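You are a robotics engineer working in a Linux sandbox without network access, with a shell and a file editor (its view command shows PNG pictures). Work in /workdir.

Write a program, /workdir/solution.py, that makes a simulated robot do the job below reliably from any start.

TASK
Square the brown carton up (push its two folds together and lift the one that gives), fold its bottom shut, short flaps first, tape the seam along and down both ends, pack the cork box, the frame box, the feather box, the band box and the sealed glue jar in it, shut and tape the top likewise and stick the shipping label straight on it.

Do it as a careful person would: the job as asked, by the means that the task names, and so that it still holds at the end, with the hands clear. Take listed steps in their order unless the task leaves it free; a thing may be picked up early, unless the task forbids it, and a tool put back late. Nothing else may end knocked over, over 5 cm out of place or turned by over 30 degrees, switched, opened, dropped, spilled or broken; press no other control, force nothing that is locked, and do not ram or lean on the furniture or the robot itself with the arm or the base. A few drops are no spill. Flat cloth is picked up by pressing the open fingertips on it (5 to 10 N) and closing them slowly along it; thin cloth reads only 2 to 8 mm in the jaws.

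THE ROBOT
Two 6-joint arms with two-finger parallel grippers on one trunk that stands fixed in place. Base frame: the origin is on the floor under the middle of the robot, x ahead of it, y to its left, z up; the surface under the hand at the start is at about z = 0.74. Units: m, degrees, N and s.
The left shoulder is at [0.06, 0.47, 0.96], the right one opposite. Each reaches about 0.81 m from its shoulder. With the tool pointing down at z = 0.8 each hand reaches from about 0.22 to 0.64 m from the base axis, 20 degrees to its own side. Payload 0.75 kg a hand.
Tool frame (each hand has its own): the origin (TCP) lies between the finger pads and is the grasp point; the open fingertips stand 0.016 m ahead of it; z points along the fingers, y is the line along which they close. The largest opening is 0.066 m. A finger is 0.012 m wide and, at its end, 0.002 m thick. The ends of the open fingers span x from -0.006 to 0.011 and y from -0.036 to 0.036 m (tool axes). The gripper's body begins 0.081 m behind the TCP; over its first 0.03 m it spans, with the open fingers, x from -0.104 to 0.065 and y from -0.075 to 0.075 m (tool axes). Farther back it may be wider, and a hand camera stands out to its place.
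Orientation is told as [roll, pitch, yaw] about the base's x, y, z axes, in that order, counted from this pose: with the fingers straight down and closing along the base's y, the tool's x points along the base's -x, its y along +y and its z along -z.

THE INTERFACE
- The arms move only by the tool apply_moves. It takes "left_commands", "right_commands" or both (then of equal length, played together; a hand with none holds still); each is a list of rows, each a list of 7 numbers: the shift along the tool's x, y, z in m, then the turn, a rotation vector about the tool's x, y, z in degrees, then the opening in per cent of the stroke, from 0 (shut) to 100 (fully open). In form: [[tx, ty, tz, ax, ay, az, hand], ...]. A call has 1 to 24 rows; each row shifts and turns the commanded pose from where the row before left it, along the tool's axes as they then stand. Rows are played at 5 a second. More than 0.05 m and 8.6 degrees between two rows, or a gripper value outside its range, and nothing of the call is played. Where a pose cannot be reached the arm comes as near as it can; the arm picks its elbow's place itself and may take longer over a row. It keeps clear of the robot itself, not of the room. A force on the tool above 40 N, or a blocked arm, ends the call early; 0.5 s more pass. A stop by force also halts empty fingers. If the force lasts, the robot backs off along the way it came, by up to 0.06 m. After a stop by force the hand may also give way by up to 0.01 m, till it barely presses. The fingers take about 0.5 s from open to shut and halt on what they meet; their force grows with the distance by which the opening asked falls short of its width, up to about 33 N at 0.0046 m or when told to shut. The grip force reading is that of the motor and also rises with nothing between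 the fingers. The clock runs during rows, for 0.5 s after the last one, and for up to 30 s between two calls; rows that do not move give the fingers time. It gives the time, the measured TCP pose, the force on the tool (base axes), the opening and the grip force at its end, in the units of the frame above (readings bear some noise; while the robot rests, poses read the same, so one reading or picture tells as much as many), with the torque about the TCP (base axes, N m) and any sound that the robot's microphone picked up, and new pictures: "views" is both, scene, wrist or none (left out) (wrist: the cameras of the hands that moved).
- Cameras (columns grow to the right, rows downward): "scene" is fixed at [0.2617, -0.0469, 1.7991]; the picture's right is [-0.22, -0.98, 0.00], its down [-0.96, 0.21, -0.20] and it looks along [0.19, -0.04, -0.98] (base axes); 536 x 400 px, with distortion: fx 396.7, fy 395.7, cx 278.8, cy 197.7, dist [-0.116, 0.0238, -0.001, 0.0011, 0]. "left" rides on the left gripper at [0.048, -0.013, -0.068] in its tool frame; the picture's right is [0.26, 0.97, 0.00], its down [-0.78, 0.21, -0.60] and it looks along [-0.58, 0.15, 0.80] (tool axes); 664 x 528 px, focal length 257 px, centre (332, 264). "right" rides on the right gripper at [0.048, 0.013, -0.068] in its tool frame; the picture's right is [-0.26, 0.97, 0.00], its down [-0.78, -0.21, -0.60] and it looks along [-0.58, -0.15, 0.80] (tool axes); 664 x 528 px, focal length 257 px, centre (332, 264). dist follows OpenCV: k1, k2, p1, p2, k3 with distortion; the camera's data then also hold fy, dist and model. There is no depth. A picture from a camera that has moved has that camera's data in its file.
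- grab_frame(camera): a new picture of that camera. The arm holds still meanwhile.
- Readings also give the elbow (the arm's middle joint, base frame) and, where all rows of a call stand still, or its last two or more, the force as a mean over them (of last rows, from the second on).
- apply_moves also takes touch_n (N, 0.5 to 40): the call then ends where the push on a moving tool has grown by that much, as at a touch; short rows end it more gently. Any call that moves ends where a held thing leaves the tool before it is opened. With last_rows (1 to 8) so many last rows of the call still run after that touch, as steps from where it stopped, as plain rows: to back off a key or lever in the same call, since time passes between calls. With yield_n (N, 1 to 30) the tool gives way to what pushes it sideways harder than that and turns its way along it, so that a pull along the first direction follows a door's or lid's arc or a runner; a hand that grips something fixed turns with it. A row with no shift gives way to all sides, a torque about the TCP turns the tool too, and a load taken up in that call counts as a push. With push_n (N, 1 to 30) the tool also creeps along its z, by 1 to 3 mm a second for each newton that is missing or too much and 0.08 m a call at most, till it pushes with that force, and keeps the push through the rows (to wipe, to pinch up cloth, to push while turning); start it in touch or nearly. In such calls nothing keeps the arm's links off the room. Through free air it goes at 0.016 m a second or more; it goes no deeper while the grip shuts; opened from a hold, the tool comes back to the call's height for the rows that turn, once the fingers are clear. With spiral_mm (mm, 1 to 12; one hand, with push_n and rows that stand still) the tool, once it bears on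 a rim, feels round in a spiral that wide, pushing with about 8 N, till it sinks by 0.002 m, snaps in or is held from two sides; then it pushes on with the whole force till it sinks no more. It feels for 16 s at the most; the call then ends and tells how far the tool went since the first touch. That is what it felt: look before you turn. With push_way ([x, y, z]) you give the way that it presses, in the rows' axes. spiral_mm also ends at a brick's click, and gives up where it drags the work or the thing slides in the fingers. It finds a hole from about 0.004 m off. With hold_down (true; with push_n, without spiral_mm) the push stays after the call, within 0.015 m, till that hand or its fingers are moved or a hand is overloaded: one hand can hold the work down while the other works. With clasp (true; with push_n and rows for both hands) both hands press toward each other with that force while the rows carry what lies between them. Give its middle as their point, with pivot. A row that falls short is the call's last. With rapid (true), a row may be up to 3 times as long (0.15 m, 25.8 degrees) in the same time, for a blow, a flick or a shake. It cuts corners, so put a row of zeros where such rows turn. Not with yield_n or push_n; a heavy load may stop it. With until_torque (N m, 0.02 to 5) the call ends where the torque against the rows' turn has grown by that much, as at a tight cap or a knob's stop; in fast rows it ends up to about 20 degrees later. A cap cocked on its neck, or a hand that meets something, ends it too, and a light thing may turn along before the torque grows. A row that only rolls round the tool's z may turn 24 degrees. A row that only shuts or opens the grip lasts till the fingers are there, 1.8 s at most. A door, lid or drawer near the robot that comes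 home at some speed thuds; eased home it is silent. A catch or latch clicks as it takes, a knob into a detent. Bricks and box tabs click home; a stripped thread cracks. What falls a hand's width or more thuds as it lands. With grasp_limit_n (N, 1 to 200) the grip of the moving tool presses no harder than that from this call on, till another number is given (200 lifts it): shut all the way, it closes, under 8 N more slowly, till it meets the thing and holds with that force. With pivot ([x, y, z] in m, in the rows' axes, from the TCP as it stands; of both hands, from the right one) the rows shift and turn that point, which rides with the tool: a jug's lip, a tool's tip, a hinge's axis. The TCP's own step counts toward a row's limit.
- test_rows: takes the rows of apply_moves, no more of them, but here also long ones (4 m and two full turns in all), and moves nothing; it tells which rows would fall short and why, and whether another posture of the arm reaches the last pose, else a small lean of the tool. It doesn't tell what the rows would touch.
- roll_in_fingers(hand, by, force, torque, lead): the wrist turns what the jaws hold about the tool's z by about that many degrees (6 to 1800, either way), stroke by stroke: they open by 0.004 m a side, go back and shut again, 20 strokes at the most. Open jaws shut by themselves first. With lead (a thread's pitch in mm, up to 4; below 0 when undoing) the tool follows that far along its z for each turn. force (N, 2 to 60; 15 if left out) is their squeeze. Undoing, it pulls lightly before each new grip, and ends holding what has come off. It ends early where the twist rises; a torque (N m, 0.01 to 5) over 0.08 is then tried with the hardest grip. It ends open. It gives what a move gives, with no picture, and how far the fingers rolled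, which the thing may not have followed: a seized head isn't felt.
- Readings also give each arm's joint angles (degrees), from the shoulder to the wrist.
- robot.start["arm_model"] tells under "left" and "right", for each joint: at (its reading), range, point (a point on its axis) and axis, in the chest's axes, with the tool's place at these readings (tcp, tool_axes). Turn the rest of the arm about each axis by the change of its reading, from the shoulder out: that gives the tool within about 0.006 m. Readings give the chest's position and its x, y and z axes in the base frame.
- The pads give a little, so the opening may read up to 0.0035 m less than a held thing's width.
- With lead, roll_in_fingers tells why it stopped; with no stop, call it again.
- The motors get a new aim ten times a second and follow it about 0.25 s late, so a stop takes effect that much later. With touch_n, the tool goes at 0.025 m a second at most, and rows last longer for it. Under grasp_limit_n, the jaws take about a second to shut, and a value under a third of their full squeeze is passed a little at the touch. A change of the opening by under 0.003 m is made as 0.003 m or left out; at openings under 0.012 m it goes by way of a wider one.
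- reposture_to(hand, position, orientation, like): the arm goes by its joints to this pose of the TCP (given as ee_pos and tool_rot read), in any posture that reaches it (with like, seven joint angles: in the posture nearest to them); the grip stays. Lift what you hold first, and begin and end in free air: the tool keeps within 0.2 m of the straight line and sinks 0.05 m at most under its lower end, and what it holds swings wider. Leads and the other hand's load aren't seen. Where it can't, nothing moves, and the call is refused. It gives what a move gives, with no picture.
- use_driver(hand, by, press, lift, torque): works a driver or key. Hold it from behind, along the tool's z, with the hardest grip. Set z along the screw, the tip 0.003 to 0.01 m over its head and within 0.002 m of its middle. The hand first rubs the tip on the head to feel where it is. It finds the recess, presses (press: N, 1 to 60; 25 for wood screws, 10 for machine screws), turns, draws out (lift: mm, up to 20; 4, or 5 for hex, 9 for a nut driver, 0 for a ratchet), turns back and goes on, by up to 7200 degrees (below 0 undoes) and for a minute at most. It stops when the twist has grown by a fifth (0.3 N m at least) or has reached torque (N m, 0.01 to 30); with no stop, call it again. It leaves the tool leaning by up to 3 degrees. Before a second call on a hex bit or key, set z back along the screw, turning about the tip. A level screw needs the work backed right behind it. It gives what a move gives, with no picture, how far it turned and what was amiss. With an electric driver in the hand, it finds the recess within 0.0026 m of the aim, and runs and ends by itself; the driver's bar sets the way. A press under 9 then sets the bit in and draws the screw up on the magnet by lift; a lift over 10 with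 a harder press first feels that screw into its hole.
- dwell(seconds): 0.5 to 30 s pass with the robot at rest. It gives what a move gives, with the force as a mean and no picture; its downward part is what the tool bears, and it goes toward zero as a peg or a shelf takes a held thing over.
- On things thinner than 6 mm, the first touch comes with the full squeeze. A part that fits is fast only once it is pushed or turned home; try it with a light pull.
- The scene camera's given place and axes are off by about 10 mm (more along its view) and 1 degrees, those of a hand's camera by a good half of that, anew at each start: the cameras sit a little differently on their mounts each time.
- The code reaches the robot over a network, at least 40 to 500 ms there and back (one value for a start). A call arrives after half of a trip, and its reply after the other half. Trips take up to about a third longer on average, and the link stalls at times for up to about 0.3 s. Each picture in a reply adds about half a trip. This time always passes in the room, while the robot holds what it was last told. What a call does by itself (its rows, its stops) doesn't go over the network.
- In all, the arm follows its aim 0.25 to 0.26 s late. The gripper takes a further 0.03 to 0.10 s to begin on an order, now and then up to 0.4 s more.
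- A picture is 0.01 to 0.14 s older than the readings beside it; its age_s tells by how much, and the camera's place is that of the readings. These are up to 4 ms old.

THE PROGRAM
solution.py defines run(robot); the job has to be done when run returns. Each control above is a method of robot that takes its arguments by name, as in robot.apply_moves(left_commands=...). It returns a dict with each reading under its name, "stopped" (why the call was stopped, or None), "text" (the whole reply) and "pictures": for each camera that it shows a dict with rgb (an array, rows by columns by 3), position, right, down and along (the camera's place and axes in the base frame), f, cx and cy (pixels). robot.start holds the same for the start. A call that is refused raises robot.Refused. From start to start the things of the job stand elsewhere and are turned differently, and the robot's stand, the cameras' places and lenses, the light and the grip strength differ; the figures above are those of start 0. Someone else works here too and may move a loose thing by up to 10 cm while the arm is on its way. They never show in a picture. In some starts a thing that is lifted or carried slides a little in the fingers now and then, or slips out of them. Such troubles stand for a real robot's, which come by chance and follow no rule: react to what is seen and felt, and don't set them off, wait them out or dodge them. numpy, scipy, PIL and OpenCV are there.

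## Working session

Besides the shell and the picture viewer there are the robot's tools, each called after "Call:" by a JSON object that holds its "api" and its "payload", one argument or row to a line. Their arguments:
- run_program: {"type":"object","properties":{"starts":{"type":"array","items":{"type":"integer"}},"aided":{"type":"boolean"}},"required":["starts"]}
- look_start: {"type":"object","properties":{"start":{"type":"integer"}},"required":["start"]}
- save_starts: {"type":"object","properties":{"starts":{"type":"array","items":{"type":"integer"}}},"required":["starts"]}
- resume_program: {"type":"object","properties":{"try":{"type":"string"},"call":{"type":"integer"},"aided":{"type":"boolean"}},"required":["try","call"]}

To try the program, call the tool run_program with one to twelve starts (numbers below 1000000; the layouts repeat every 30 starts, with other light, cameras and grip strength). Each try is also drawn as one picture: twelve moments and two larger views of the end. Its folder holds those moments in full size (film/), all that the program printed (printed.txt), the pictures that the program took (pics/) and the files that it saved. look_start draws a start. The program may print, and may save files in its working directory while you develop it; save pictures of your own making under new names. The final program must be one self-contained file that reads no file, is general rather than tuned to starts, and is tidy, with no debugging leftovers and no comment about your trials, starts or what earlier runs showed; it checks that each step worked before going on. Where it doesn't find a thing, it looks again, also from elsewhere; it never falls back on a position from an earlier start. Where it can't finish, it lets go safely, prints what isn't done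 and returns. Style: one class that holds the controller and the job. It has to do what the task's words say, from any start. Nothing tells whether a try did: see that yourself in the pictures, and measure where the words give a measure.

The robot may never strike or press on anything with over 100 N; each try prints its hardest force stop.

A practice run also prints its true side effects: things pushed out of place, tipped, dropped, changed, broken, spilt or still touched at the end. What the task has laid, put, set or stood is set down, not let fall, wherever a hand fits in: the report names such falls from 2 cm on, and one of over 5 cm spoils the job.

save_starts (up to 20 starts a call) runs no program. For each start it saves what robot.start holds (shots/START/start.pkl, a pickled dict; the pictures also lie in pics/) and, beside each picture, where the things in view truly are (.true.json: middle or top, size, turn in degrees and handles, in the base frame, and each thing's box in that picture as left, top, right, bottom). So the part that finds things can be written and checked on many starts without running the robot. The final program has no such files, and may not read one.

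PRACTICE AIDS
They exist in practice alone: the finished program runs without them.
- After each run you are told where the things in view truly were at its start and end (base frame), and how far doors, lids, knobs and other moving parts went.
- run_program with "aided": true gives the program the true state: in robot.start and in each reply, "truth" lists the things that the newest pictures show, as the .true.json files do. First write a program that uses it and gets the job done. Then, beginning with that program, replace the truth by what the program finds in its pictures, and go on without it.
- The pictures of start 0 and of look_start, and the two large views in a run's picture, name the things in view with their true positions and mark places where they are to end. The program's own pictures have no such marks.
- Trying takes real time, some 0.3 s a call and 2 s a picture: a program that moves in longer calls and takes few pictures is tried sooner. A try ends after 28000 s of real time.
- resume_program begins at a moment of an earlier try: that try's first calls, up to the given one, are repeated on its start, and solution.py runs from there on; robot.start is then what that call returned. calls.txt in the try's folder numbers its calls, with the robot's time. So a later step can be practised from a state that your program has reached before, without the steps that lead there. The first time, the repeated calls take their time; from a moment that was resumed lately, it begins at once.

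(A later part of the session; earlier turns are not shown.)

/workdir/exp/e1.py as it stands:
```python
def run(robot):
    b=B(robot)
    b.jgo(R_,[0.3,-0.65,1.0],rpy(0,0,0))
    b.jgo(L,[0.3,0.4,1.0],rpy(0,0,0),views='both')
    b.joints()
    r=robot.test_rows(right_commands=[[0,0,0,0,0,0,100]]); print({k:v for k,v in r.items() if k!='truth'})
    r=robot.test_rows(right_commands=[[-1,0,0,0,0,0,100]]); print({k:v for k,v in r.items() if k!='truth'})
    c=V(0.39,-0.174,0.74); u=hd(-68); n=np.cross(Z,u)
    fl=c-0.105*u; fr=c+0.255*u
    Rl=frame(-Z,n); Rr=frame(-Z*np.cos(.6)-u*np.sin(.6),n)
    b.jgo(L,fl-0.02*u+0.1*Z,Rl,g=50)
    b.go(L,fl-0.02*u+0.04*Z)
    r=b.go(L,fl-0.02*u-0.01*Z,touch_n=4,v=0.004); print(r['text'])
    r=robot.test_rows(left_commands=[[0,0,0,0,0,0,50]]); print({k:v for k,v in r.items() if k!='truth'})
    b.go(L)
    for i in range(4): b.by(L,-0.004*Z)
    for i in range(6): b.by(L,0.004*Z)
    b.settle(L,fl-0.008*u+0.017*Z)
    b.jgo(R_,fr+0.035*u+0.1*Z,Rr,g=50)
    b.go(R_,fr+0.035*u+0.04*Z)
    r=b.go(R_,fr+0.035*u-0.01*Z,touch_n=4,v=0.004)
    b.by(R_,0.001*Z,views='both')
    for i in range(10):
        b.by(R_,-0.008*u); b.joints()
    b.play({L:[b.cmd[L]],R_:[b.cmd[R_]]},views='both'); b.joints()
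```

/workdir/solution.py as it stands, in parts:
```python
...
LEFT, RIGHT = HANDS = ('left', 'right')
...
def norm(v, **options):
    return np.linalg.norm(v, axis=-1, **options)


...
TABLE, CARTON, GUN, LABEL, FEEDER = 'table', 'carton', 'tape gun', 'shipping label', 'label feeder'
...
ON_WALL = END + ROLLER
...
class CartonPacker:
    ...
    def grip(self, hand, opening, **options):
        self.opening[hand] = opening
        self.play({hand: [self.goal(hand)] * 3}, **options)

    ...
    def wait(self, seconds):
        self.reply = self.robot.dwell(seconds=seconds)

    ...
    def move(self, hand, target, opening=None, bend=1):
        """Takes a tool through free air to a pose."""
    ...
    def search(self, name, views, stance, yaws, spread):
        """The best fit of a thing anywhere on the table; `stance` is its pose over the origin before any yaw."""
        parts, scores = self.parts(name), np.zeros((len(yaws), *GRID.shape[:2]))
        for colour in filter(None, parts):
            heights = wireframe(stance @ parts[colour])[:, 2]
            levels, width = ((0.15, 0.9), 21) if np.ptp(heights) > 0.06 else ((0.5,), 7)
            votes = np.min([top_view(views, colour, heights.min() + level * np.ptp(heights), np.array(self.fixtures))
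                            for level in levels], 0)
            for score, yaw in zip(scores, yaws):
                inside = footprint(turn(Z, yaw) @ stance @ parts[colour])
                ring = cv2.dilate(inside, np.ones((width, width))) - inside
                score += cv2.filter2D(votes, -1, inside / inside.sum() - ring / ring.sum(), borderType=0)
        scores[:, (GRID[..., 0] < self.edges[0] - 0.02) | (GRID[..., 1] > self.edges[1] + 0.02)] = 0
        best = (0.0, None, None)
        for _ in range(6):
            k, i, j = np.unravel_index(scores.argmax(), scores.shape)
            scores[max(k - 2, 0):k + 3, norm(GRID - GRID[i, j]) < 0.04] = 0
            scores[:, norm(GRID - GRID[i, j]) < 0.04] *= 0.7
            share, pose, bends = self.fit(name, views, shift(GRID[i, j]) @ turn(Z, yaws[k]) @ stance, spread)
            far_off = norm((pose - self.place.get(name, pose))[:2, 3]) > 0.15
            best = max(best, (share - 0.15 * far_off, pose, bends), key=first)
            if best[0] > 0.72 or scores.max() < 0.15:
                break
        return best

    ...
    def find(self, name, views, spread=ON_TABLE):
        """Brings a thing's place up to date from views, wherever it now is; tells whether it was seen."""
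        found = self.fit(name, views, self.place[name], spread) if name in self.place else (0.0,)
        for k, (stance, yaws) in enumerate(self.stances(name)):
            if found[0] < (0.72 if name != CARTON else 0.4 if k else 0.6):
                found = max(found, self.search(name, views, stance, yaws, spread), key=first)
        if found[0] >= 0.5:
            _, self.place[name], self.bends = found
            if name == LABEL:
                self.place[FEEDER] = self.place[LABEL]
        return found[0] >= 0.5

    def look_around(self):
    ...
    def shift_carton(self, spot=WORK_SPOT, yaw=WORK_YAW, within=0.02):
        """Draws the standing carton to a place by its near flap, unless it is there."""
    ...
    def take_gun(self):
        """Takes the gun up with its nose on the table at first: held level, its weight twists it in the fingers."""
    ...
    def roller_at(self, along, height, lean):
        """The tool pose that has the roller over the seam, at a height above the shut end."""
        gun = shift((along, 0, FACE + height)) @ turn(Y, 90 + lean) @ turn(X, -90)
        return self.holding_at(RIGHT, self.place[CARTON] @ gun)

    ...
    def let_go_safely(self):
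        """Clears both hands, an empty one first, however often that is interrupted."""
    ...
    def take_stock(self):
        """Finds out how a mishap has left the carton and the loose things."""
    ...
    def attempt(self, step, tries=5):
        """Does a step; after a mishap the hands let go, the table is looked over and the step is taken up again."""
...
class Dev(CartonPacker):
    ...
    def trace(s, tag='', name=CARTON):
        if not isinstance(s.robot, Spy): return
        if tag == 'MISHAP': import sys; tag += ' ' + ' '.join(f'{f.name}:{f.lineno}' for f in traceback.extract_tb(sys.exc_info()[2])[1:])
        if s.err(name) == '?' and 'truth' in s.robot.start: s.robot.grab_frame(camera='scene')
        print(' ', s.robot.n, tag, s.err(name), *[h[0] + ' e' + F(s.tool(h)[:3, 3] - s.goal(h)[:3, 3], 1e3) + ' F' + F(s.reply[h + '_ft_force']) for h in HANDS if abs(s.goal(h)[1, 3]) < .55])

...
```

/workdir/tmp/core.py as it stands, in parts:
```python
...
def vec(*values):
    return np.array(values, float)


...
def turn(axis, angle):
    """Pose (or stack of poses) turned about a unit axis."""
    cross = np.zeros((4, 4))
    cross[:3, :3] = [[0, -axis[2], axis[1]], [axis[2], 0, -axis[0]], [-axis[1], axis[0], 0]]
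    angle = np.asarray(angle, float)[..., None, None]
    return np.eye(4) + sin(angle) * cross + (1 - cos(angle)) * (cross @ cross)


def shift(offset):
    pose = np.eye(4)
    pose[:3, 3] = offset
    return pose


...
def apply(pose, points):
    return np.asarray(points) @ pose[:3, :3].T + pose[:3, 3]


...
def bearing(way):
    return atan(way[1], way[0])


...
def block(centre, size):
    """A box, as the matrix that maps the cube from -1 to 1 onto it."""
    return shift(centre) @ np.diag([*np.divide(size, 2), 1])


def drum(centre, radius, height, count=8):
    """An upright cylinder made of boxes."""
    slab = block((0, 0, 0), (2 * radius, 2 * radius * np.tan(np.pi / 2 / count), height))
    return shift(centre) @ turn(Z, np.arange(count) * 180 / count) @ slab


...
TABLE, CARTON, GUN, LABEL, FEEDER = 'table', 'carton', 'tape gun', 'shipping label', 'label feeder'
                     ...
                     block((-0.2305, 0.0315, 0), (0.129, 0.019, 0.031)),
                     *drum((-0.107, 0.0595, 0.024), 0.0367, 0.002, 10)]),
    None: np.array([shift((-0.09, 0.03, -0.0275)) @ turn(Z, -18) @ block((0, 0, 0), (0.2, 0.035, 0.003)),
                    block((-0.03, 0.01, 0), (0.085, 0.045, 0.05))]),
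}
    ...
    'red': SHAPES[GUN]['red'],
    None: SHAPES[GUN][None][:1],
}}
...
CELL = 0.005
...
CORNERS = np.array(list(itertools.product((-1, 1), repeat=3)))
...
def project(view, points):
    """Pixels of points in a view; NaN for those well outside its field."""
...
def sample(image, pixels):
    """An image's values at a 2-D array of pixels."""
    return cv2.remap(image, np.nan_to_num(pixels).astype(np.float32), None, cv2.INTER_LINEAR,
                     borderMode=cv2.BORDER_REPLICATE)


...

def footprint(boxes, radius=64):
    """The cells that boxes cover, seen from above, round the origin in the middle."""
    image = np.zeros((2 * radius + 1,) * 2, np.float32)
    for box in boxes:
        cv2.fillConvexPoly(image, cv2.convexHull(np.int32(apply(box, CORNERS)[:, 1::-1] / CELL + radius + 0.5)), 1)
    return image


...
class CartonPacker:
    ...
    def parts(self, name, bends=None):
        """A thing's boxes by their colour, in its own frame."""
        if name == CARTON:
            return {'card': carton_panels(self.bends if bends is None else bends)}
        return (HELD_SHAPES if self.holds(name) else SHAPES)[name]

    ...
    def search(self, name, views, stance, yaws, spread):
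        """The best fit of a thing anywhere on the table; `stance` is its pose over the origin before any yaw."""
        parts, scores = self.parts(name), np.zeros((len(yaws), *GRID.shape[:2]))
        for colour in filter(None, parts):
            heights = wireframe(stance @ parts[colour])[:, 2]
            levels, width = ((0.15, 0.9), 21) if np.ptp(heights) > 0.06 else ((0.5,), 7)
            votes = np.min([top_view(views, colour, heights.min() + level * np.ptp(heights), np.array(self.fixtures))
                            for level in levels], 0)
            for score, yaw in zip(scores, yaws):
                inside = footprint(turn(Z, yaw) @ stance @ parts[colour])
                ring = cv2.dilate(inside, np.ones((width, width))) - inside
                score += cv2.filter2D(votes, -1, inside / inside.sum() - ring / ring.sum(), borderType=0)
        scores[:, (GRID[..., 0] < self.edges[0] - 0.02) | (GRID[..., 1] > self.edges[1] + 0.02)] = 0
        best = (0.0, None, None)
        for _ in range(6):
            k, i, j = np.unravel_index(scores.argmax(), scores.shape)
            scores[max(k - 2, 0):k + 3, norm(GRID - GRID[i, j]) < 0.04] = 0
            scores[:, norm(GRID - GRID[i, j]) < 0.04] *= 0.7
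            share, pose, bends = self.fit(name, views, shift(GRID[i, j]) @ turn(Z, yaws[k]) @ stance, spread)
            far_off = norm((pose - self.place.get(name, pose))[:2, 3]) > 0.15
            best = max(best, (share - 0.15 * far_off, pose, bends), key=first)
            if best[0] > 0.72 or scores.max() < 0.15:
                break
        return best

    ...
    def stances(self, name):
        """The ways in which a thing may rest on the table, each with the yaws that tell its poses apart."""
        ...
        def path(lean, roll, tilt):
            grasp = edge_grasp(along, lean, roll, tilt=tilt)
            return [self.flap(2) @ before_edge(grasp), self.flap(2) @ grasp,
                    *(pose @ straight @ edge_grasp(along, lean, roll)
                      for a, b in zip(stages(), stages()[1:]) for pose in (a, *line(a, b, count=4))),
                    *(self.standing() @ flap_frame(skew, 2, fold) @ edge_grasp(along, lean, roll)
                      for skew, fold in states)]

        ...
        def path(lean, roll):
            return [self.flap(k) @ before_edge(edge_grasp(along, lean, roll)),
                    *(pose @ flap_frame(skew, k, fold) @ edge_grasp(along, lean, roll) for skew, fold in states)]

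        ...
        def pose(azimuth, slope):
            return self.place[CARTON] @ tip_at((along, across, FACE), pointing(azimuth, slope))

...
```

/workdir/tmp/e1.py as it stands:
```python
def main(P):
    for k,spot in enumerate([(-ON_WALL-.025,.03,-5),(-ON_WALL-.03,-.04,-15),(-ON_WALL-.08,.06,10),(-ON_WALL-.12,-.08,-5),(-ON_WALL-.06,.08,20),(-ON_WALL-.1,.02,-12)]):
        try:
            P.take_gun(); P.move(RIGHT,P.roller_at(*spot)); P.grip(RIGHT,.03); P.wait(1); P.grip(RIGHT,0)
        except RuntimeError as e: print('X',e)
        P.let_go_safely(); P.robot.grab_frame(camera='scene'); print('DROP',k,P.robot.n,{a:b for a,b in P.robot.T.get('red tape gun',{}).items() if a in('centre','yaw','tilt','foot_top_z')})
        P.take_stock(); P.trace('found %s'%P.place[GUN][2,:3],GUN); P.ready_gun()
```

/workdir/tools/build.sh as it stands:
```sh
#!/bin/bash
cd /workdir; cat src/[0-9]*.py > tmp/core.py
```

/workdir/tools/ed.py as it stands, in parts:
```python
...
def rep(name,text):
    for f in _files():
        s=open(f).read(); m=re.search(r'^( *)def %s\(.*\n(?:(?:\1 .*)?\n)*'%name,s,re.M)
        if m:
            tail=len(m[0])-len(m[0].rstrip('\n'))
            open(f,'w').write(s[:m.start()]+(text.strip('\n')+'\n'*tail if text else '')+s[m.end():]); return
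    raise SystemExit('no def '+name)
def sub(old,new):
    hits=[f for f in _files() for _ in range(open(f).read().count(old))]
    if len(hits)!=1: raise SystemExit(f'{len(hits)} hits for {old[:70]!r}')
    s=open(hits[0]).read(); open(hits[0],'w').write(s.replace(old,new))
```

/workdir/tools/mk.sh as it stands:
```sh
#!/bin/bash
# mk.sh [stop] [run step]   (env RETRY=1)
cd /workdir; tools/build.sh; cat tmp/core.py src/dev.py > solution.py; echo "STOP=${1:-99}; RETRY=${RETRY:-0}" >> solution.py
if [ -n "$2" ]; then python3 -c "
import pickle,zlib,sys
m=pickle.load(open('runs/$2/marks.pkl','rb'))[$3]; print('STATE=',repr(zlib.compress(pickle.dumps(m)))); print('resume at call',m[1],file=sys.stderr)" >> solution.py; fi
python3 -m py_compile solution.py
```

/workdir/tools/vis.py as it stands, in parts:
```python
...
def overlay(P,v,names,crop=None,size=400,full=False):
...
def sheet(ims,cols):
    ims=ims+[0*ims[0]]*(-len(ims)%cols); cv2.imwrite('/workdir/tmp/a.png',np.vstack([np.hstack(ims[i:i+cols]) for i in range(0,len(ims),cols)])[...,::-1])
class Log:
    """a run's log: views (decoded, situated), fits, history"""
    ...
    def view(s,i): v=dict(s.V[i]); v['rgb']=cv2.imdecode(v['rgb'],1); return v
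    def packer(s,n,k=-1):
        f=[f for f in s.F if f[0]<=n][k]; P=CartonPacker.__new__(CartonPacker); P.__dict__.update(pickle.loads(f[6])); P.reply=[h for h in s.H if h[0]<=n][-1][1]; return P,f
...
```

View /workdir/tmp/a.png

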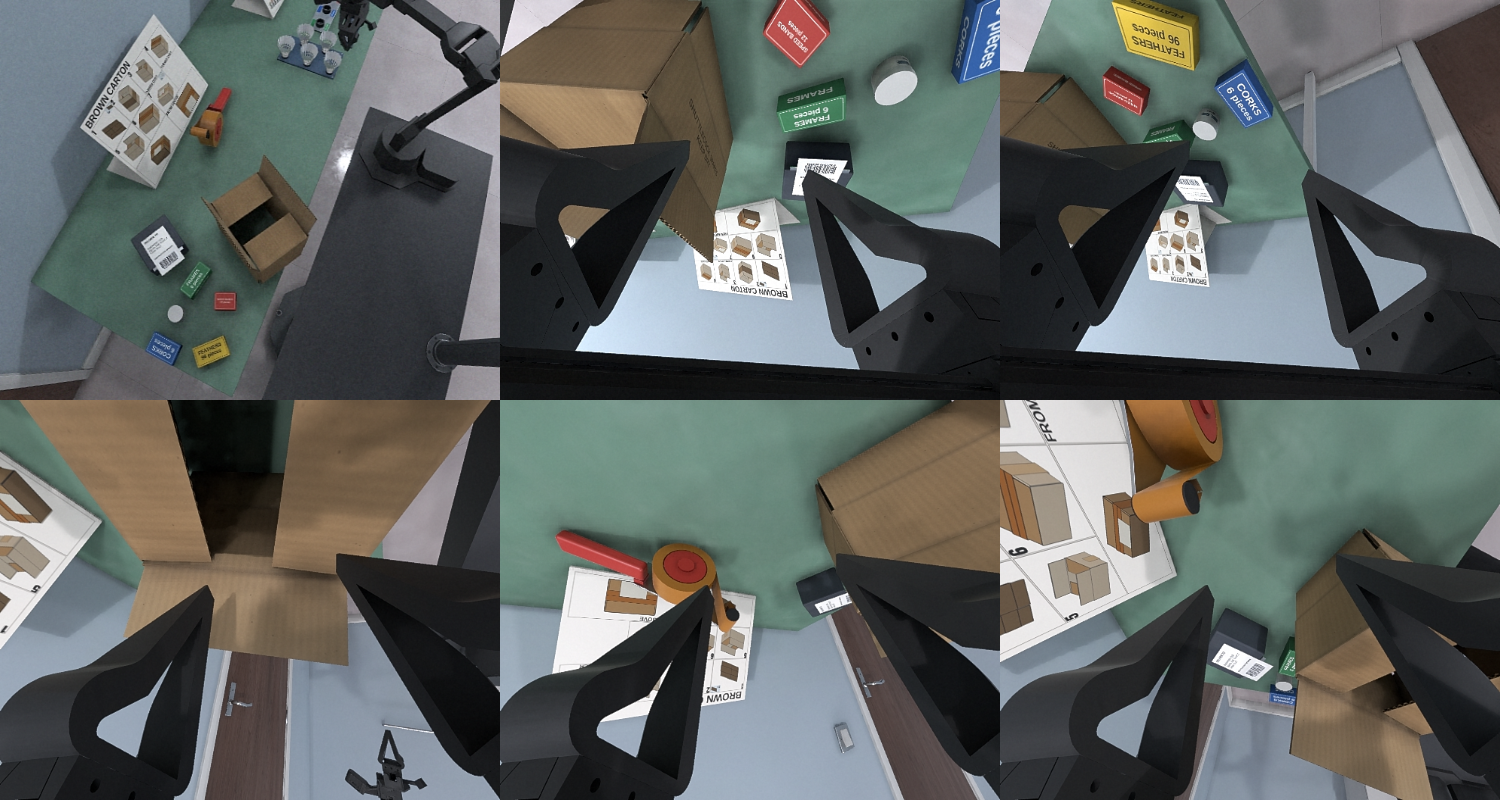

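```bash
cd /workdir && cat tools/ed.py && python3 - <<'E'
import sys; sys.path.insert(0,'tools')
from ed import *
sub("levels, width = ((0.15, 0.9), 21) if np.ptp(heights) > 0.06 else ((0.5,), 7)","levels, width = ((0.15, 0.9), 21) if name == CARTON and np.ptp(heights) > 0.06 else ((0.5,), 7)")
E
cat > tmp/t1.py <<'E'
import sys; sys.path.insert(0,'tools')
from vis import *
L=Log('106_start22')
P,f=L.packer(287,-1)
V=[L.view(i) for i in f[2]]
ims=[]
for st,yaws in P.stances(GUN):
    t=time.time(); r=P.search(GUN,V,st,yaws,(0.03,0.03,0.01,4,4,15)); print(st[2],r[0],None if r[1] is None else (r[1][:3,3],bearing(r[1][:3,0]),apply(r[1],vec(-.1405,.0495,0))),time.time()-t)
    if r[0]>0.3:
        P.place[GUN]=r[1]; ims+=[overlay(P,V[i],[GUN],True,300) for i in (0,4,5)]; del P.place[GUN]
print(P.sh,P.fixtures)
if ims: sheet(ims,3)
E
tools/build.sh; python3 tmp/t1.py | cut -c1-200
```

```text
"""rep(file, name, text): replace a def (method or function) by name;  sub(file, old, new)"""
import re,glob
def _files(): return sorted(glob.glob('/workdir/src/[0-9]*.py'))+['/workdir/src/dev.py']*bool(glob.glob('/workdir/src/dev.py'))
def rep(name,text):
    for f in _files():
        s=open(f).read(); m=re.search(r'^( *)def %s\(.*\n(?:(?:\1 .*)?\n)*'%name,s,re.M)
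        if m:
            tail=len(m[0])-len(m[0].rstrip('\n'))
            open(f,'w').write(s[:m.start()]+(text.strip('\n')+'\n'*tail if text else '')+s[m.end():]); return
    raise SystemExit('no def '+name)
def sub(old,new):
    hits=[f for f in _files() for _ in range(open(f).read().count(old))]
    if len(hits)!=1: raise SystemExit(f'{len(hits)} hits for {old[:70]!r}')
    s=open(hits[0]).read(); open(hits[0],'w').write(s.replace(old,new))
[0.   0.   1.   0.77] 0.24175824175824176 (array([ 0.716, -0.259,  0.779]), np.float64(83.39445963948609), array([ 0.65 , -0.393,  0.773])) 2.986443519592285
[ 0.     0.    -1.     0.766] 0.24814814814814815 (array([ 0.735, -0.281,  0.782]), np.float64(0.6556263573097526), array([ 0.595, -0.332,  0.793])) 2.4373435974121094
[ 0.375 -0.927  0.     0.891] 0.8827586206896552 (array([ 0.618, -0.269,  0.89 ]), np.float64(101.49935770880991), array([ 0.64 , -0.378,  0.792])) 0.7791287899017334
[-0.743 -0.669  0.     0.772] 0.7197231833910035 (array([ 0.611, -0.227,  0.767]), np.float64(99.62064709767095), array([ 0.635, -0.362,  0.826])) 2.3145647048950195
[0.105 0.995 0.    0.761] 0.6511627906976745 (array([ 0.607, -0.235,  0.746]), np.float64(102.09186557215178), array([ 0.639, -0.375,  0.784])) 1.9376180171966553
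[-0.     0.001  0.001] [array([[0.18 , 0.   , 0.   , 0.   ],
       [0.   , 0.6  , 0.   , 0.   ],
       [0.   , 0.   , 0.031, 0.796],
       [0.   , 0.   , 0.   , 1.   ]]), array([[-0.079, -0.003,  0.043,  0.83 ],
       [ 0.   ,  0.22 ,  0.001, -0.291],
       [-0.139,  0.002, -0.025,  0.846],
       [ 0.   ,  0.   ,  0.   ,  1.   ]]), array([[ 0.3  ,  0.   ,  0.   ,  0.5  ],
       [ 0.   ,  0.2  ,  0.   , -0.994],
       [ 0.   ,  0.   ,  0.08 ,  0.741],
       [ 0.   ,  0.   ,  0.   ,  1.   ]])]
```

```bash
cd /workdir && python3 - <<'E'
import sys; sys.path.insert(0,'tools')
from ed import *
sub("            if found[0] < (0.72 if name != CARTON else 0.4 if k else 0.6):","            if found[0] < ((0.6, 0.4) if name == CARTON else (0.72, 0.9))[k > 0]:")
E
tools/mk.sh 99 100_start22 4; cat tmp/e1.py >> solution.py
```

```text
resume at call 245
```

Call:
{"api": "resume_program", "payload": {
  "try": "100_start22",
  "call": 245,
  "aided": true
}}

```text
start 22: the program ran to its end; ended at 1150 s after 173 calls; force stops 0; side effects: none; picture: runs/107_start22/film.png
truly, at the start (base frame, m): brown carton middle [0.412, -0.225, 0.742], turned -104.0 degrees; cork box middle [0.347, -0.028, 0.753], turned 77.0 degrees; brown carton inside top [0.369, -0.214, 0.819], turned -104.0 degrees; frame box middle [0.468, 0.086, 0.76], turned -100.0 degrees; feather box middle [0.347, 0.232, 0.755], turned -134.0 degrees; band box middle [0.367, 0.101, 0.754], turned -156.0 degrees; sealed glue jar middle [0.478, 0.188, 0.759], turned -149.0 degrees; shipping label middle [0.579, 0.059, 0.815], turned -117.0 degrees; brown carton left bottom flap middle [0.337, -0.175, 0.748], turned to 0.0 degrees (shut 90.0, open 0.0); brown carton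 front bottom flap middle [0.326, -0.203, 0.742], turned to -0.0 degrees (shut 90.0, open 0.0); brown carton left wall middle [0.42, -0.195, 0.748], turned to 2.0 degrees (shut 90.0, open 0.0); brown carton back bottom flap middle [0.29, -0.348, 0.751], turned to 0.0 degrees (shut 90.0, open 0.0); brown carton back wall middle [0.376, -0.37, 0.751], turned to 178.0 degrees (shut 90.0, open 0.0); brown carton left top flap middle [0.502, -0.216, 0.748], turned to 0.0 degrees (shut 90.0, open 0.0); brown carton front top flap middle [0.499, -0.246, 0.742], turned to -0.0 degrees (shut 90.0, open 0.0); brown carton back top flap middle [0.462, -0.392, 0.751], turned to 0.0 degrees (shut 90.0, open 0.0)
truly, at the end (base frame, m): brown carton middle [0.333, 0.021, 0.866], turned 161.0 degrees; cork box middle [0.47, 0.28, 0.753], turned 0.0 degrees; brown carton inside top [0.308, -0.052, 0.911], turned 161.0 degrees; frame box middle [0.468, 0.086, 0.76], turned -100.0 degrees; feather box middle [0.347, 0.232, 0.755], turned -134.0 degrees; band box middle [0.367, 0.101, 0.754], turned -156.0 degrees; sealed glue jar middle [0.478, 0.188, 0.759], turned -149.0 degrees; shipping label middle [0.579, 0.059, 0.815], turned -117.0 degrees; glued skirt middle [0.355, -0.758, 0.781], turned 90.0 degrees; glued skirt middle [0.445, -0.758, 0.781], turned 90.0 degrees; glued skirt middle [0.4, -0.842, 0.781], turned 90.0 degrees; glued skirt middle [0.535, -0.758, 0.781], turned 90.0 degrees; glued skirt middle [0.49, -0.842, 0.781], turned 90.0 degrees; blank cork middle [0.335, -0.934, 0.757], turned -90.0 degrees
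truly, parts that move: brown carton left bottom flap turns from 90 (shut) to 0 (open) degrees: 0 at the start, 0 to 95.6 on the way, 94.9 at the end; brown carton front bottom flap turns from 90 (shut) to 0 (open) degrees: -0 at the start, -12.6 to -0 on the way, -12.6 at the end; brown carton left wall turns from 90 (shut) to 0 (open) degrees: 2 at the start, 2 to 89.6 on the way, 89.3 at the end; brown carton back bottom flap turns from 90 (shut) to 0 (open) degrees: 0 at the start, -12.6 to 0 on the way, -12.4 at the end; brown carton back wall turns from 90 (shut) to 0 (open) degrees: 178 at the start, 90.4 to 178 on the way, 90.7 at the end; brown carton left top flap turns from 90 (shut) to 0 (open) degrees: 0 at the start, 0 to 1.5 on the way, 1.5 at the end; brown carton front top flap turns from 90 (shut) to 0 (open) degrees: -0 at the start, -0 to 0.7 on the way, 0.7 at the end; brown carton back top flap turns from 90 (shut) to 0 (open) degrees: 0 at the start, 0 to 0.7 on the way, 0.6 at the end
```

```bash
cd /workdir && cat runs/107_start22/printed.txt | cut -c1-200 | head -70
```

```text
  249 see tape  sh0.85 x1 d5 err 4,-0,-0/-0
  252 see tape  sh0.74 x1 d1 err 4,-0,-0/-0
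  NOTE 259 heard: thud
DROP 0 268 {}
  269 see carto sh0.83 x2 d95 ?
  294 found [0.003 0.006 1.   ] ? l e0,1,1 F-0,6,-1 r e1,-1,2 F-6,-2,-2
  297 see tape  sh0.85 x1 d1 err -0,3,1/-1
  300 see tape  sh0.74 x1 d9 err -3,3,1/1
  306 hang err -1,2,16/34 tilt89 l e0,1,1 F2,6,-1 r e-1,1,-5 F2,-0,-8
  313 see tape  sh0.88 x1 d39 err 3,1,-0/-0
  315 see tape  sh0.84 x1 d2 err 4,1,-0/0
  318 see tape  sh0.76 x1 d1 err 4,1,-0/0
  NOTE 325 heard: thud
DROP 1 333 {'centre': [0.501, -0.343, 0.767], 'yaw': 139.0, 'tilt': 176, 'foot_top_z': [0.727, 0.808]}
  334 see carto sh0.83 x2 d45 ?
  359 found [ 0.057  0.052 -0.997] ? l e-1,-1,4 F0,0,2 r e1,2,2 F-1,-0,1
  361 see tape  sh0.14 x7 d2 err -3,2,-1/1 tilt176
  364 see tape  sh0.10 x7 d0 err -3,2,-1/1 tilt176
  369 hang err 1,1,31/3 tilt87 l e-1,-1,4 F1,1,2 r e0,4,-2 F1,-1,-8
  377 see tape  sh0.91 x2 d73 err 3,-0,-0/-1
  379 see tape  sh0.85 x1 d2 err 4,0,-0/-1
  382 see tape  sh0.75 x1 d1 err 4,0,-0/-0
  NOTE 390 heard: thud
DROP 2 398 {}
  399 see carto sh0.81 x1 d2 ?
ERR 418 RuntimeError('the tape gun has fallen and is not to be seen') ['main:2494', 'take_stock:2353', 'seek_fallen:1135']
END 01:01:05 cpu 62 pics 48 MB 164 gripN 33.6
                                                                                                                                                                                                        
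```

```bash
cd /workdir && cat > tmp/t1.py <<'E'
import sys; sys.path.insert(0,'tools')
from vis import *
L=Log(sys.argv[1])
fs=[f for f in L.F if f[1]==GUN]
f=fs[-1]
ims=[cv2.resize(L.view(i)['rgb'],(450,360)) for i in f[2]]
sheet(ims,3)
E
python3 tmp/t1.py 107_start22; ls runs/107_start22/film | head -20
```

```text
00_655s.png
01_668s.png
02_713s.png
03_753s.png
04_798s.png
05_849s.png
06_898s.png
07_949s.png
08_987s.png
09_1042s.png
10_1094s.png
11_1150s.png
```

View /workdir/tmp/a.png

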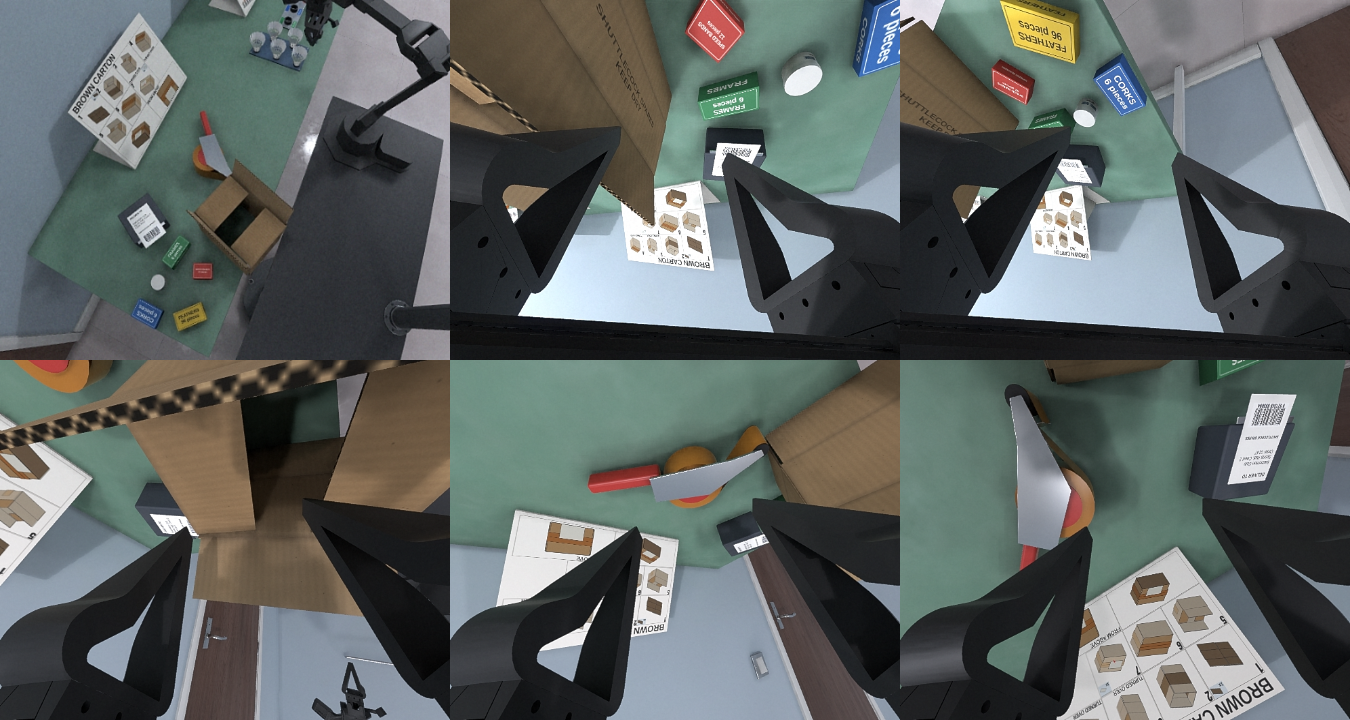

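```bash
cd /workdir && cat > tmp/t2.py <<'E'
import sys; sys.path.insert(0,'tools')
from vis import *
L=Log('107_start22')
for n in (359,418):
  P,f=L.packer(n,-1)
  P.place.pop(GUN,None)
  fs=[f for f in L.F if f[0]<=n and f[1]==GUN]; f=fs[-1]
  V=[L.view(i) for i in f[2]]
  print(n,[v['truth'].get('red tape gun') for v in V][-1])
  for st,yaws in P.stances(GUN):
    t=time.time(); r=P.search(GUN,V,st,yaws,(0.03,0.03,0.01,4,4,15)); print(st[2],r[0],None if r[1] is None else (r[1][:3,3],bearing(r[1][:3,0]),apply(r[1],vec(-.1405,.0495,0))),time.time()-t)
    if st[2,2]<-.9: pose=r[1]
  P.place[GUN]=pose
  if n==359: ims=[]
  ims+=[overlay(P,V[i],[GUN],True,450) for i in (0,4,5)]
sheet(ims,3)
E
python3 tmp/t2.py | cut -c1-200
```

```text
359 {'name': 'red tape gun', 'centre': [0.501, -0.343, 0.767], 'size': [0.307, 0.125, 0.058], 'yaw': 139.0, 'tilt': 176, 'foot_top_z': [0.727, 0.808], 'handles': [[0.56, -0.417, 0.761]]}
[0.   0.   1.   0.77] 0.37209302325581395 (array([ 0.489, -0.431,  0.773]), np.float64(-54.664422883918796), array([ 0.449, -0.288,  0.78 ])) 1.1385455131530762
[ 0.     0.    -1.     0.766] 0.5656565656565656 (array([ 0.363, -0.293,  0.765]), np.float64(139.15039386215622), array([ 0.501, -0.347,  0.755])) 0.929236888885498
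[ 0.375 -0.927  0.     0.891] 0.32075471698113206 (array([ 0.396, -0.289,  0.894]), np.float64(-176.23507630248693), array([ 0.508, -0.283,  0.796])) 0.9635422229766846
[-0.743 -0.669  0.     0.772] 0.2553191489361702 (array([ 0.344, -0.327,  0.772]), np.float64(-155.2126269066976), array([ 0.466, -0.275,  0.84 ])) 0.9256629943847656
[0.105 0.995 0.    0.761] 0.2619047619047619 (array([ 0.585, -0.309,  0.762]), np.float64(-21.86402114240438), array([ 0.451, -0.255,  0.797])) 0.8943660259246826Traceback (most recent call last):
  File "/workdir/tmp/t2.py", line 15, in <module>
    ims+=[overlay(P,V[i],[GUN],True,450) for i in (0,4,5)]
                    ~^^^
IndexError: list index out of range
```

View /workdir/tmp/a.png

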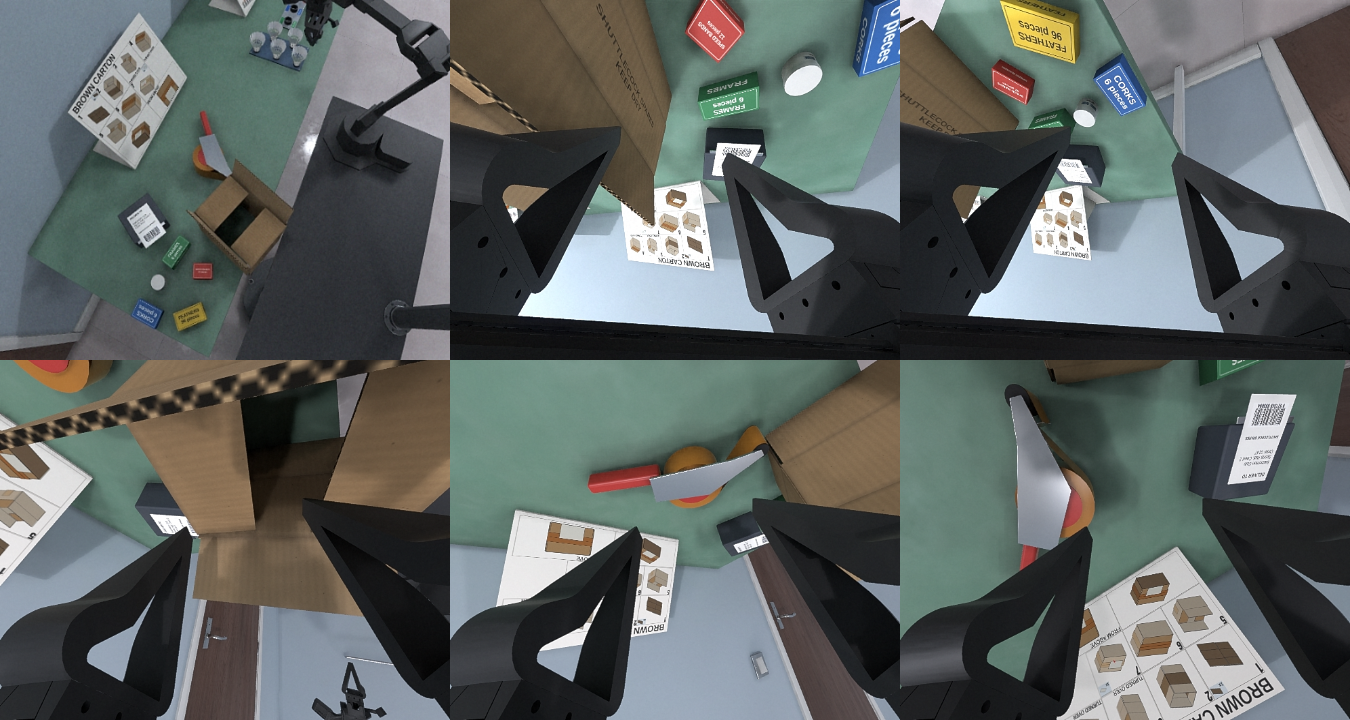

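```bash
cd /workdir && cat > tmp/t2.py <<'E'
import sys; sys.path.insert(0,'tools')
from vis import *
L=Log('107_start22')
ims=[]
for n in (358,418):
  fs=[f for f in L.F if f[0]<=n and f[1]==GUN and len(f[2])>4]; f=fs[-1]
  P,_=L.packer(f[0],-1)
  P.place.pop(GUN,None)
  V=[L.view(i) for i in f[2]]
  st,yaws=P.stances(GUN)[1]
  r=P.search(GUN,V,st,yaws,(0.03,0.03,0.01,4,4,15)); print(r[0],r[1],bearing(r[1][:3,0]))
  g=np.stack(np.meshgrid(np.arange(-.3,.03,.0005),np.arange(-.03,.13,.0005),-0.029),-1)[:,:,0]
  for i in (0,5):
    im=sample(V[i]['rgb'],project(V[i],apply(r[1],g))).copy()
    for x in range(0,660,40): im[::4,x]=(255,255,0) if x!=600 else (255,0,0)
    for y in range(20,320,40): im[y,::4]=(255,255,0) if y!=60 else (255,0,0)
    ims.append(im)
sheet(ims,2)
E
python3 tmp/t2.py | cut -c1-200
```

```text
0.5094339622641509 [[-0.766  0.643 -0.01   0.359]
 [ 0.64   0.764  0.076 -0.288]
 [ 0.057  0.052 -0.997  0.772]
 [ 0.     0.     0.     1.   ]] 140.09487894675425
0.004694835680751174 [[ 0.237 -0.972  0.     0.44 ]
 [-0.972 -0.237  0.     0.009]
 [ 0.    -0.    -1.     0.766]
 [ 0.     0.     0.     1.   ]] -76.30216139255506
```

View /workdir/tmp/a.png

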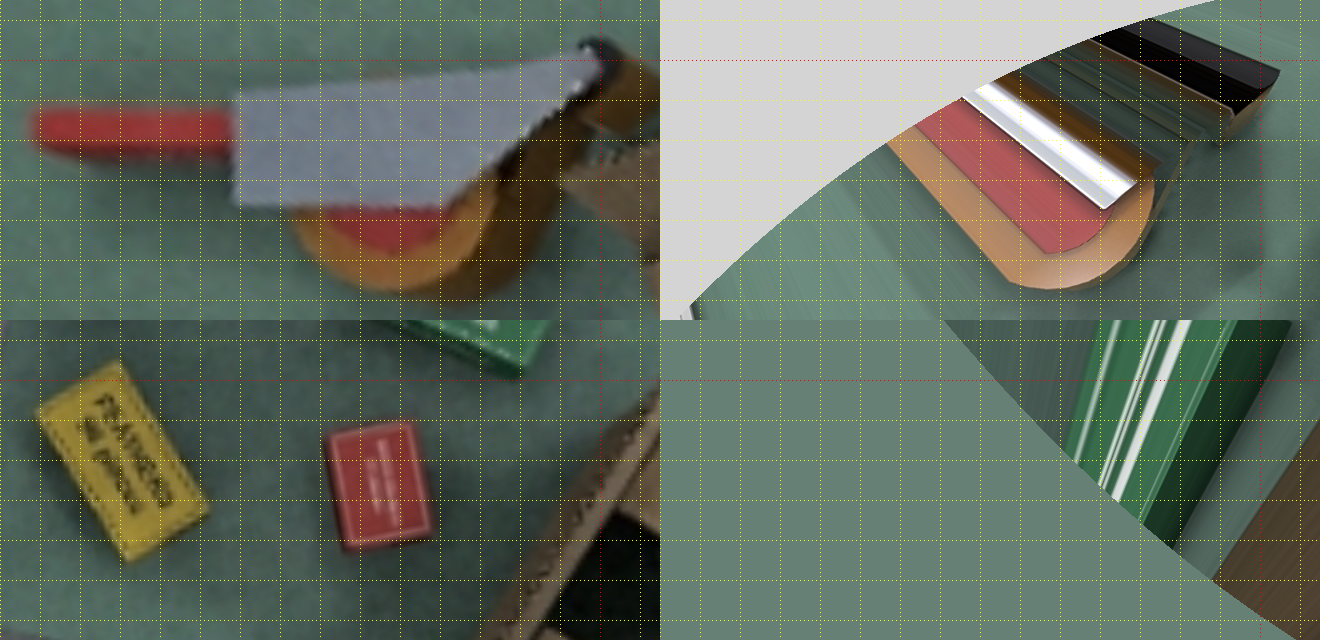

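```bash
cd /workdir && grep -n "footprint\|SHAPES\[GUN\]" src/*.py | cut -c1-160; python3 - <<'E'
import sys; sys.path.insert(0,'tools')
from ed import *
sub("""                     *drum((-0.107, 0.0595, 0.024), 0.0367, 0.002, 10)]),
    None: np.array([shift((-0.09, 0.03, -0.0275)) @ turn(Z, -18) @ block((0, 0, 0), (0.2, 0.035, 0.003)),
""","""                     *(box for z in (0.024, -0.024) for box in drum((-0.107, 0.0595, z), 0.0367, 0.002, 10))]),
    None: np.array([block((-0.13, 0.044, -0.0275), (0.105, 0.057, 0.003)),
                    shift((-0.058, 0.033, -0.0275)) @ turn(Z, -43) @ block((0, 0, 0), (0.085, 0.032, 0.003)),
""")
sub("SHAPES[GUN][None][:1]","SHAPES[GUN][None][:2]")
rep('footprint','''
def footprint(parts, colour, pose, radius=64):
    """The cells in which a thing shows a colour from above, round the origin in the middle."""
    image = np.zeros((2 * radius + 1,) * 2, np.float32)
    boxes = [(apply(box, CORNERS), key == colour) for key in parts for box in pose @ parts[key]]
    for corners, shown in sorted(boxes, key=lambda box: box[0][:, 2].max() + 0.0004 * box[1]):
        cv2.fillConvexPoly(image, cv2.convexHull(np.int32(corners[:, 1::-1] / CELL + radius + 0.5)), int(shown))
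    return image
''')
sub("inside = footprint(turn(Z, yaw) @ stance @ parts[colour])","inside = footprint(parts, colour, turn(Z, yaw) @ stance)")
E
tools/build.sh; cat > tmp/t2.py <<'E'
import sys; sys.path.insert(0,'tools')
from vis import *
ims=[]
for run,n in (('106_start22',287),('107_start22',293),('107_start22',358),('107_start22',418)):
  L=Log(run)
  fs=[f for f in L.F if f[0]<=n and f[1]==GUN and len(f[2])>4]; f=fs[-1]
  P,_=L.packer(f[0],-1)
  P.place.pop(GUN,None)
  V=[L.view(i) for i in f[2]]
  R=[P.search(GUN,V,st,yaws,(0.03,0.03,0.01,4,4,15)) for st,yaws in P.stances(GUN)]
  print(np.round([r[0] for r in R],2)); P.place[GUN]=max(R,key=first)[1]
  ims+=[overlay(P,V[i],[GUN],True,250) for i in (0,4,5)]
sheet(ims,6)
E
python3 tmp/t2.py | cut -c1-200
```

```text
src/20_shapes.py:103:SHAPES[GUN] = {
src/20_shapes.py:190:    'tape': np.array([*SHAPES[GUN]['tape'], *drum((0, 0, 0), ROLLER, 0.049, 4),
src/20_shapes.py:192:    'red': SHAPES[GUN]['red'],
src/20_shapes.py:193:    None: SHAPES[GUN][None][:1],
src/30_image.py:95:def footprint(boxes, radius=64):
src/50_vision.py:150:                inside = footprint(turn(Z, yaw) @ stance @ parts[colour])
[0.29 0.37 0.5  0.72 0.58]
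[0.87 0.76 0.17 0.   0.22]
[0.36 0.63 0.14 0.11 0.13]
[0.11 0.48 0.17 0.08 0.12]
```

View /workdir/tmp/a.png

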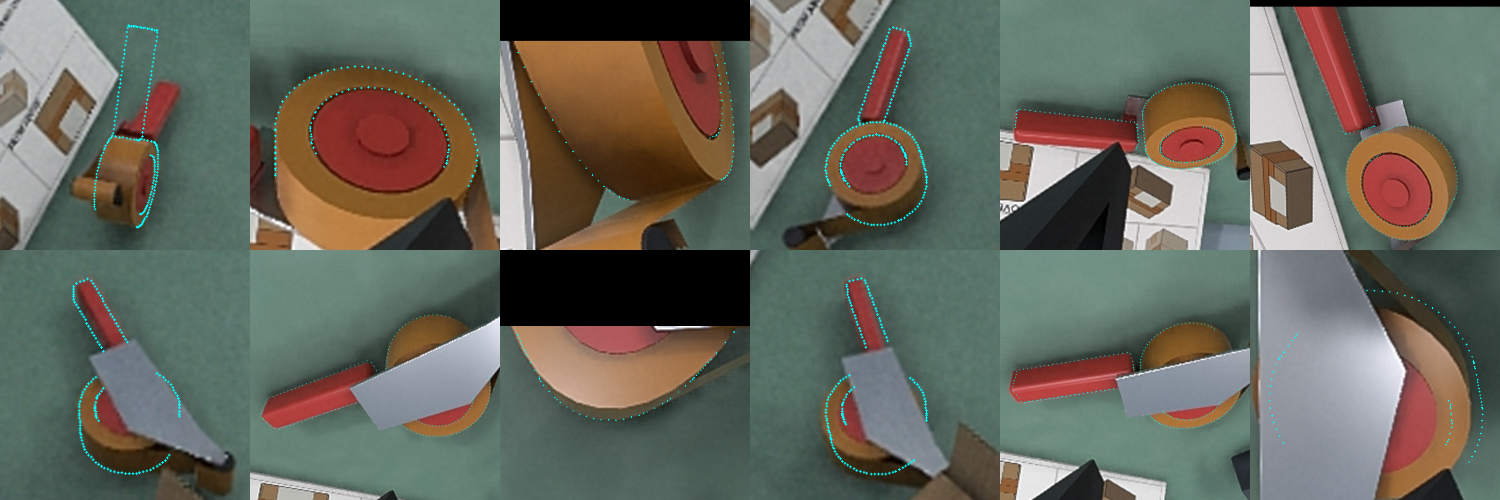

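```bash
cd /workdir && python3 - <<'E'
import sys; sys.path.insert(0,'tools')
from ed import *
sub("*(box for z in (0.024, -0.024) for box in drum((-0.107, 0.0595, z), 0.0367, 0.002, 10))]),","*drum((-0.107, 0.0595, 0.024), 0.0367, 0.002, 10)]),")
E
tools/build.sh; python3 tmp/t2.py | cut -c1-200; sed -i 's/(0.03,0.03,0.01,4,4,15)/(0.03,0.03,0.01,8,8,15)/' tmp/t2.py;  python3 tmp/t2.py | cut -c1-200
```

```text
[0.21 0.39 0.5  0.72 0.58]
[0.88 0.61 0.17 0.   0.29]
[0.36 0.57 0.16 0.12 0.14]
[0.09 0.45 0.17 0.09 0.12]
[0.24 0.4  0.49 0.68 0.58]
[0.88 0.61 0.17 0.   0.33]
[0.37 0.57 0.16 0.15 0.15]
[0.09 0.47 0.17 0.1  0.1 ]
```

View /workdir/tmp/a.png

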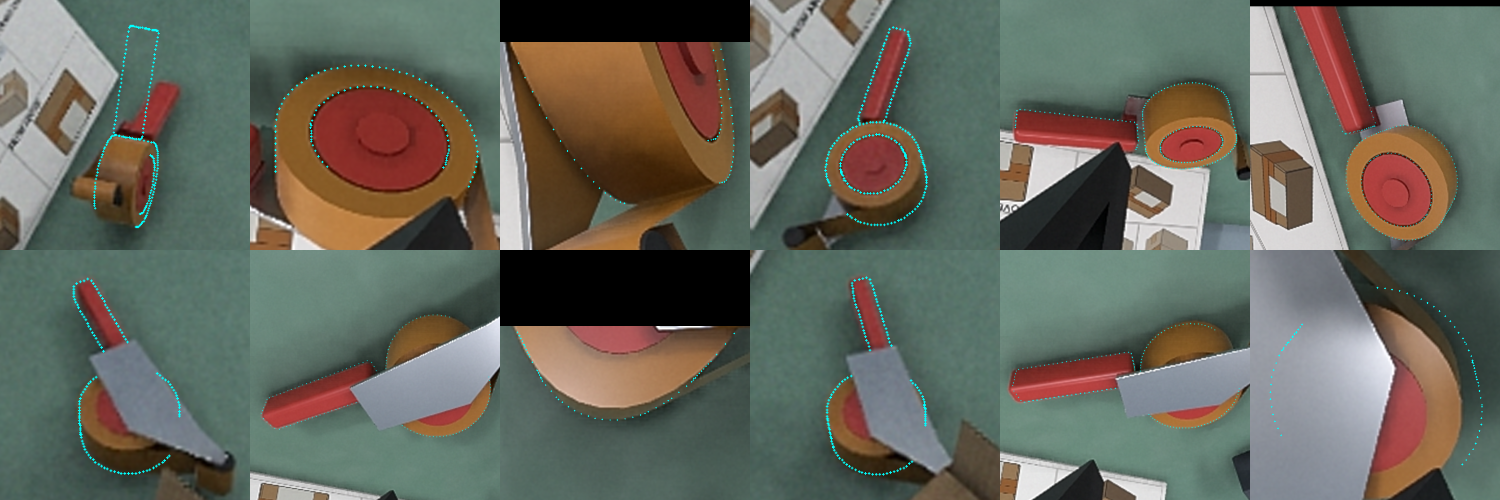

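```bash
cd /workdir && cat > tmp/t3.py <<'E'
import sys; sys.path.insert(0,'tools')
from vis import *
L=Log('106_start22'); n=287
fs=[f for f in L.F if f[0]<=n and f[1]==GUN and len(f[2])>4]; f=fs[-1]
P,_=L.packer(f[0],-1)
P.place.pop(GUN,None)
V=[L.view(i) for i in f[2]]
fit=P.fit
def F(name,views,pose,*a,**k):
    r=fit(name,views,pose,*a,**k); r2=fit(name,views,r[1],*a,**k); print(pose[:3,3],bearing(pose[:3,0]).round(),'->',round(r[0],2),r[1][:3,3],bearing(r[1][:3,0]).round(),round(r2[0],2)); return r
P.fit=F
st,yaws=P.stances(GUN)[2]
P.search(GUN,V,st,yaws,(0.03,0.03,0.01,4,4,15))
E
python3 tmp/t3.py
```

```text
[ 0.65  -0.28   0.891] 90.0 -> 0.5 [ 0.625 -0.266  0.884] 98.0 0.87
[ 0.61  -0.215  0.891] 100.0 -> 0.18 [ 0.595 -0.214  0.893] 104.0 0.21
[ 0.58  -0.65   0.891] -110.0 -> 0.12 [ 0.582 -0.636  0.884] -115.0 0.19
[ 0.685 -0.26   0.891] 80.0 -> 0.31 [ 0.651 -0.261  0.88 ] 93.0 0.44
[ 0.615 -0.67   0.891] -100.0 -> 0.18 [ 0.605 -0.679  0.89 ] -104.0 0.18
[ 0.69  -0.22   0.891] 80.0 -> 0.13 [ 0.684 -0.209  0.893] 84.0 0.15
```

```bash
cd /workdir && python3 - <<'E'
import sys; sys.path.insert(0,'tools')
from ed import *
sub("""            far_off = norm(""","""            if 0.3 < share < 0.6:
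                share, pose, bends = self.fit(name, views, pose, spread)
            far_off = norm(""")
sub("""        if found[0] >= 0.5:
            _, self.place[name], self.bends = found
            if name == LABEL:
                self.place[FEEDER] = self.place[LABEL]
        return found[0] >= 0.5
""","""        if found[0] < (0.4 if name in self.fallen else 0.5):
            return False
        _, self.place[name], self.bends = found
        if name == LABEL:
            self.place[FEEDER] = self.place[LABEL]
        return True
""")
E
cat > tmp/e1.py <<'E'
def main(P):
    for k,spot in enumerate([(-ON_WALL-.12,-.08,-5),(-ON_WALL-.1,.02,-12),(-ON_WALL-.06,.08,20),(-ON_WALL-.08,.06,10),(-ON_WALL-.04,.03,-5),]):
        try:
            P.shift_carton(); P.take_gun(); P.move(RIGHT,P.roller_at(*spot)); P.grip(RIGHT,.03); P.wait(1); P.grip(RIGHT,0)
        except RuntimeError as e: print('X',e)
        P.let_go_safely(); P.robot.grab_frame(camera='scene'); print('DROP',k,P.robot.n,{a:b for a,b in P.robot.T.get('red tape gun',{}).items() if a in('centre','yaw','tilt','foot_top_z')})
        P.take_stock(); P.trace('found %s'%P.place[GUN][2,:3],GUN); P.attempt(P.ready_gun)
E
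tools/mk.sh 99 100_start22 4; cat tmp/e1.py >> solution.py
```

```text
resume at call 245
```

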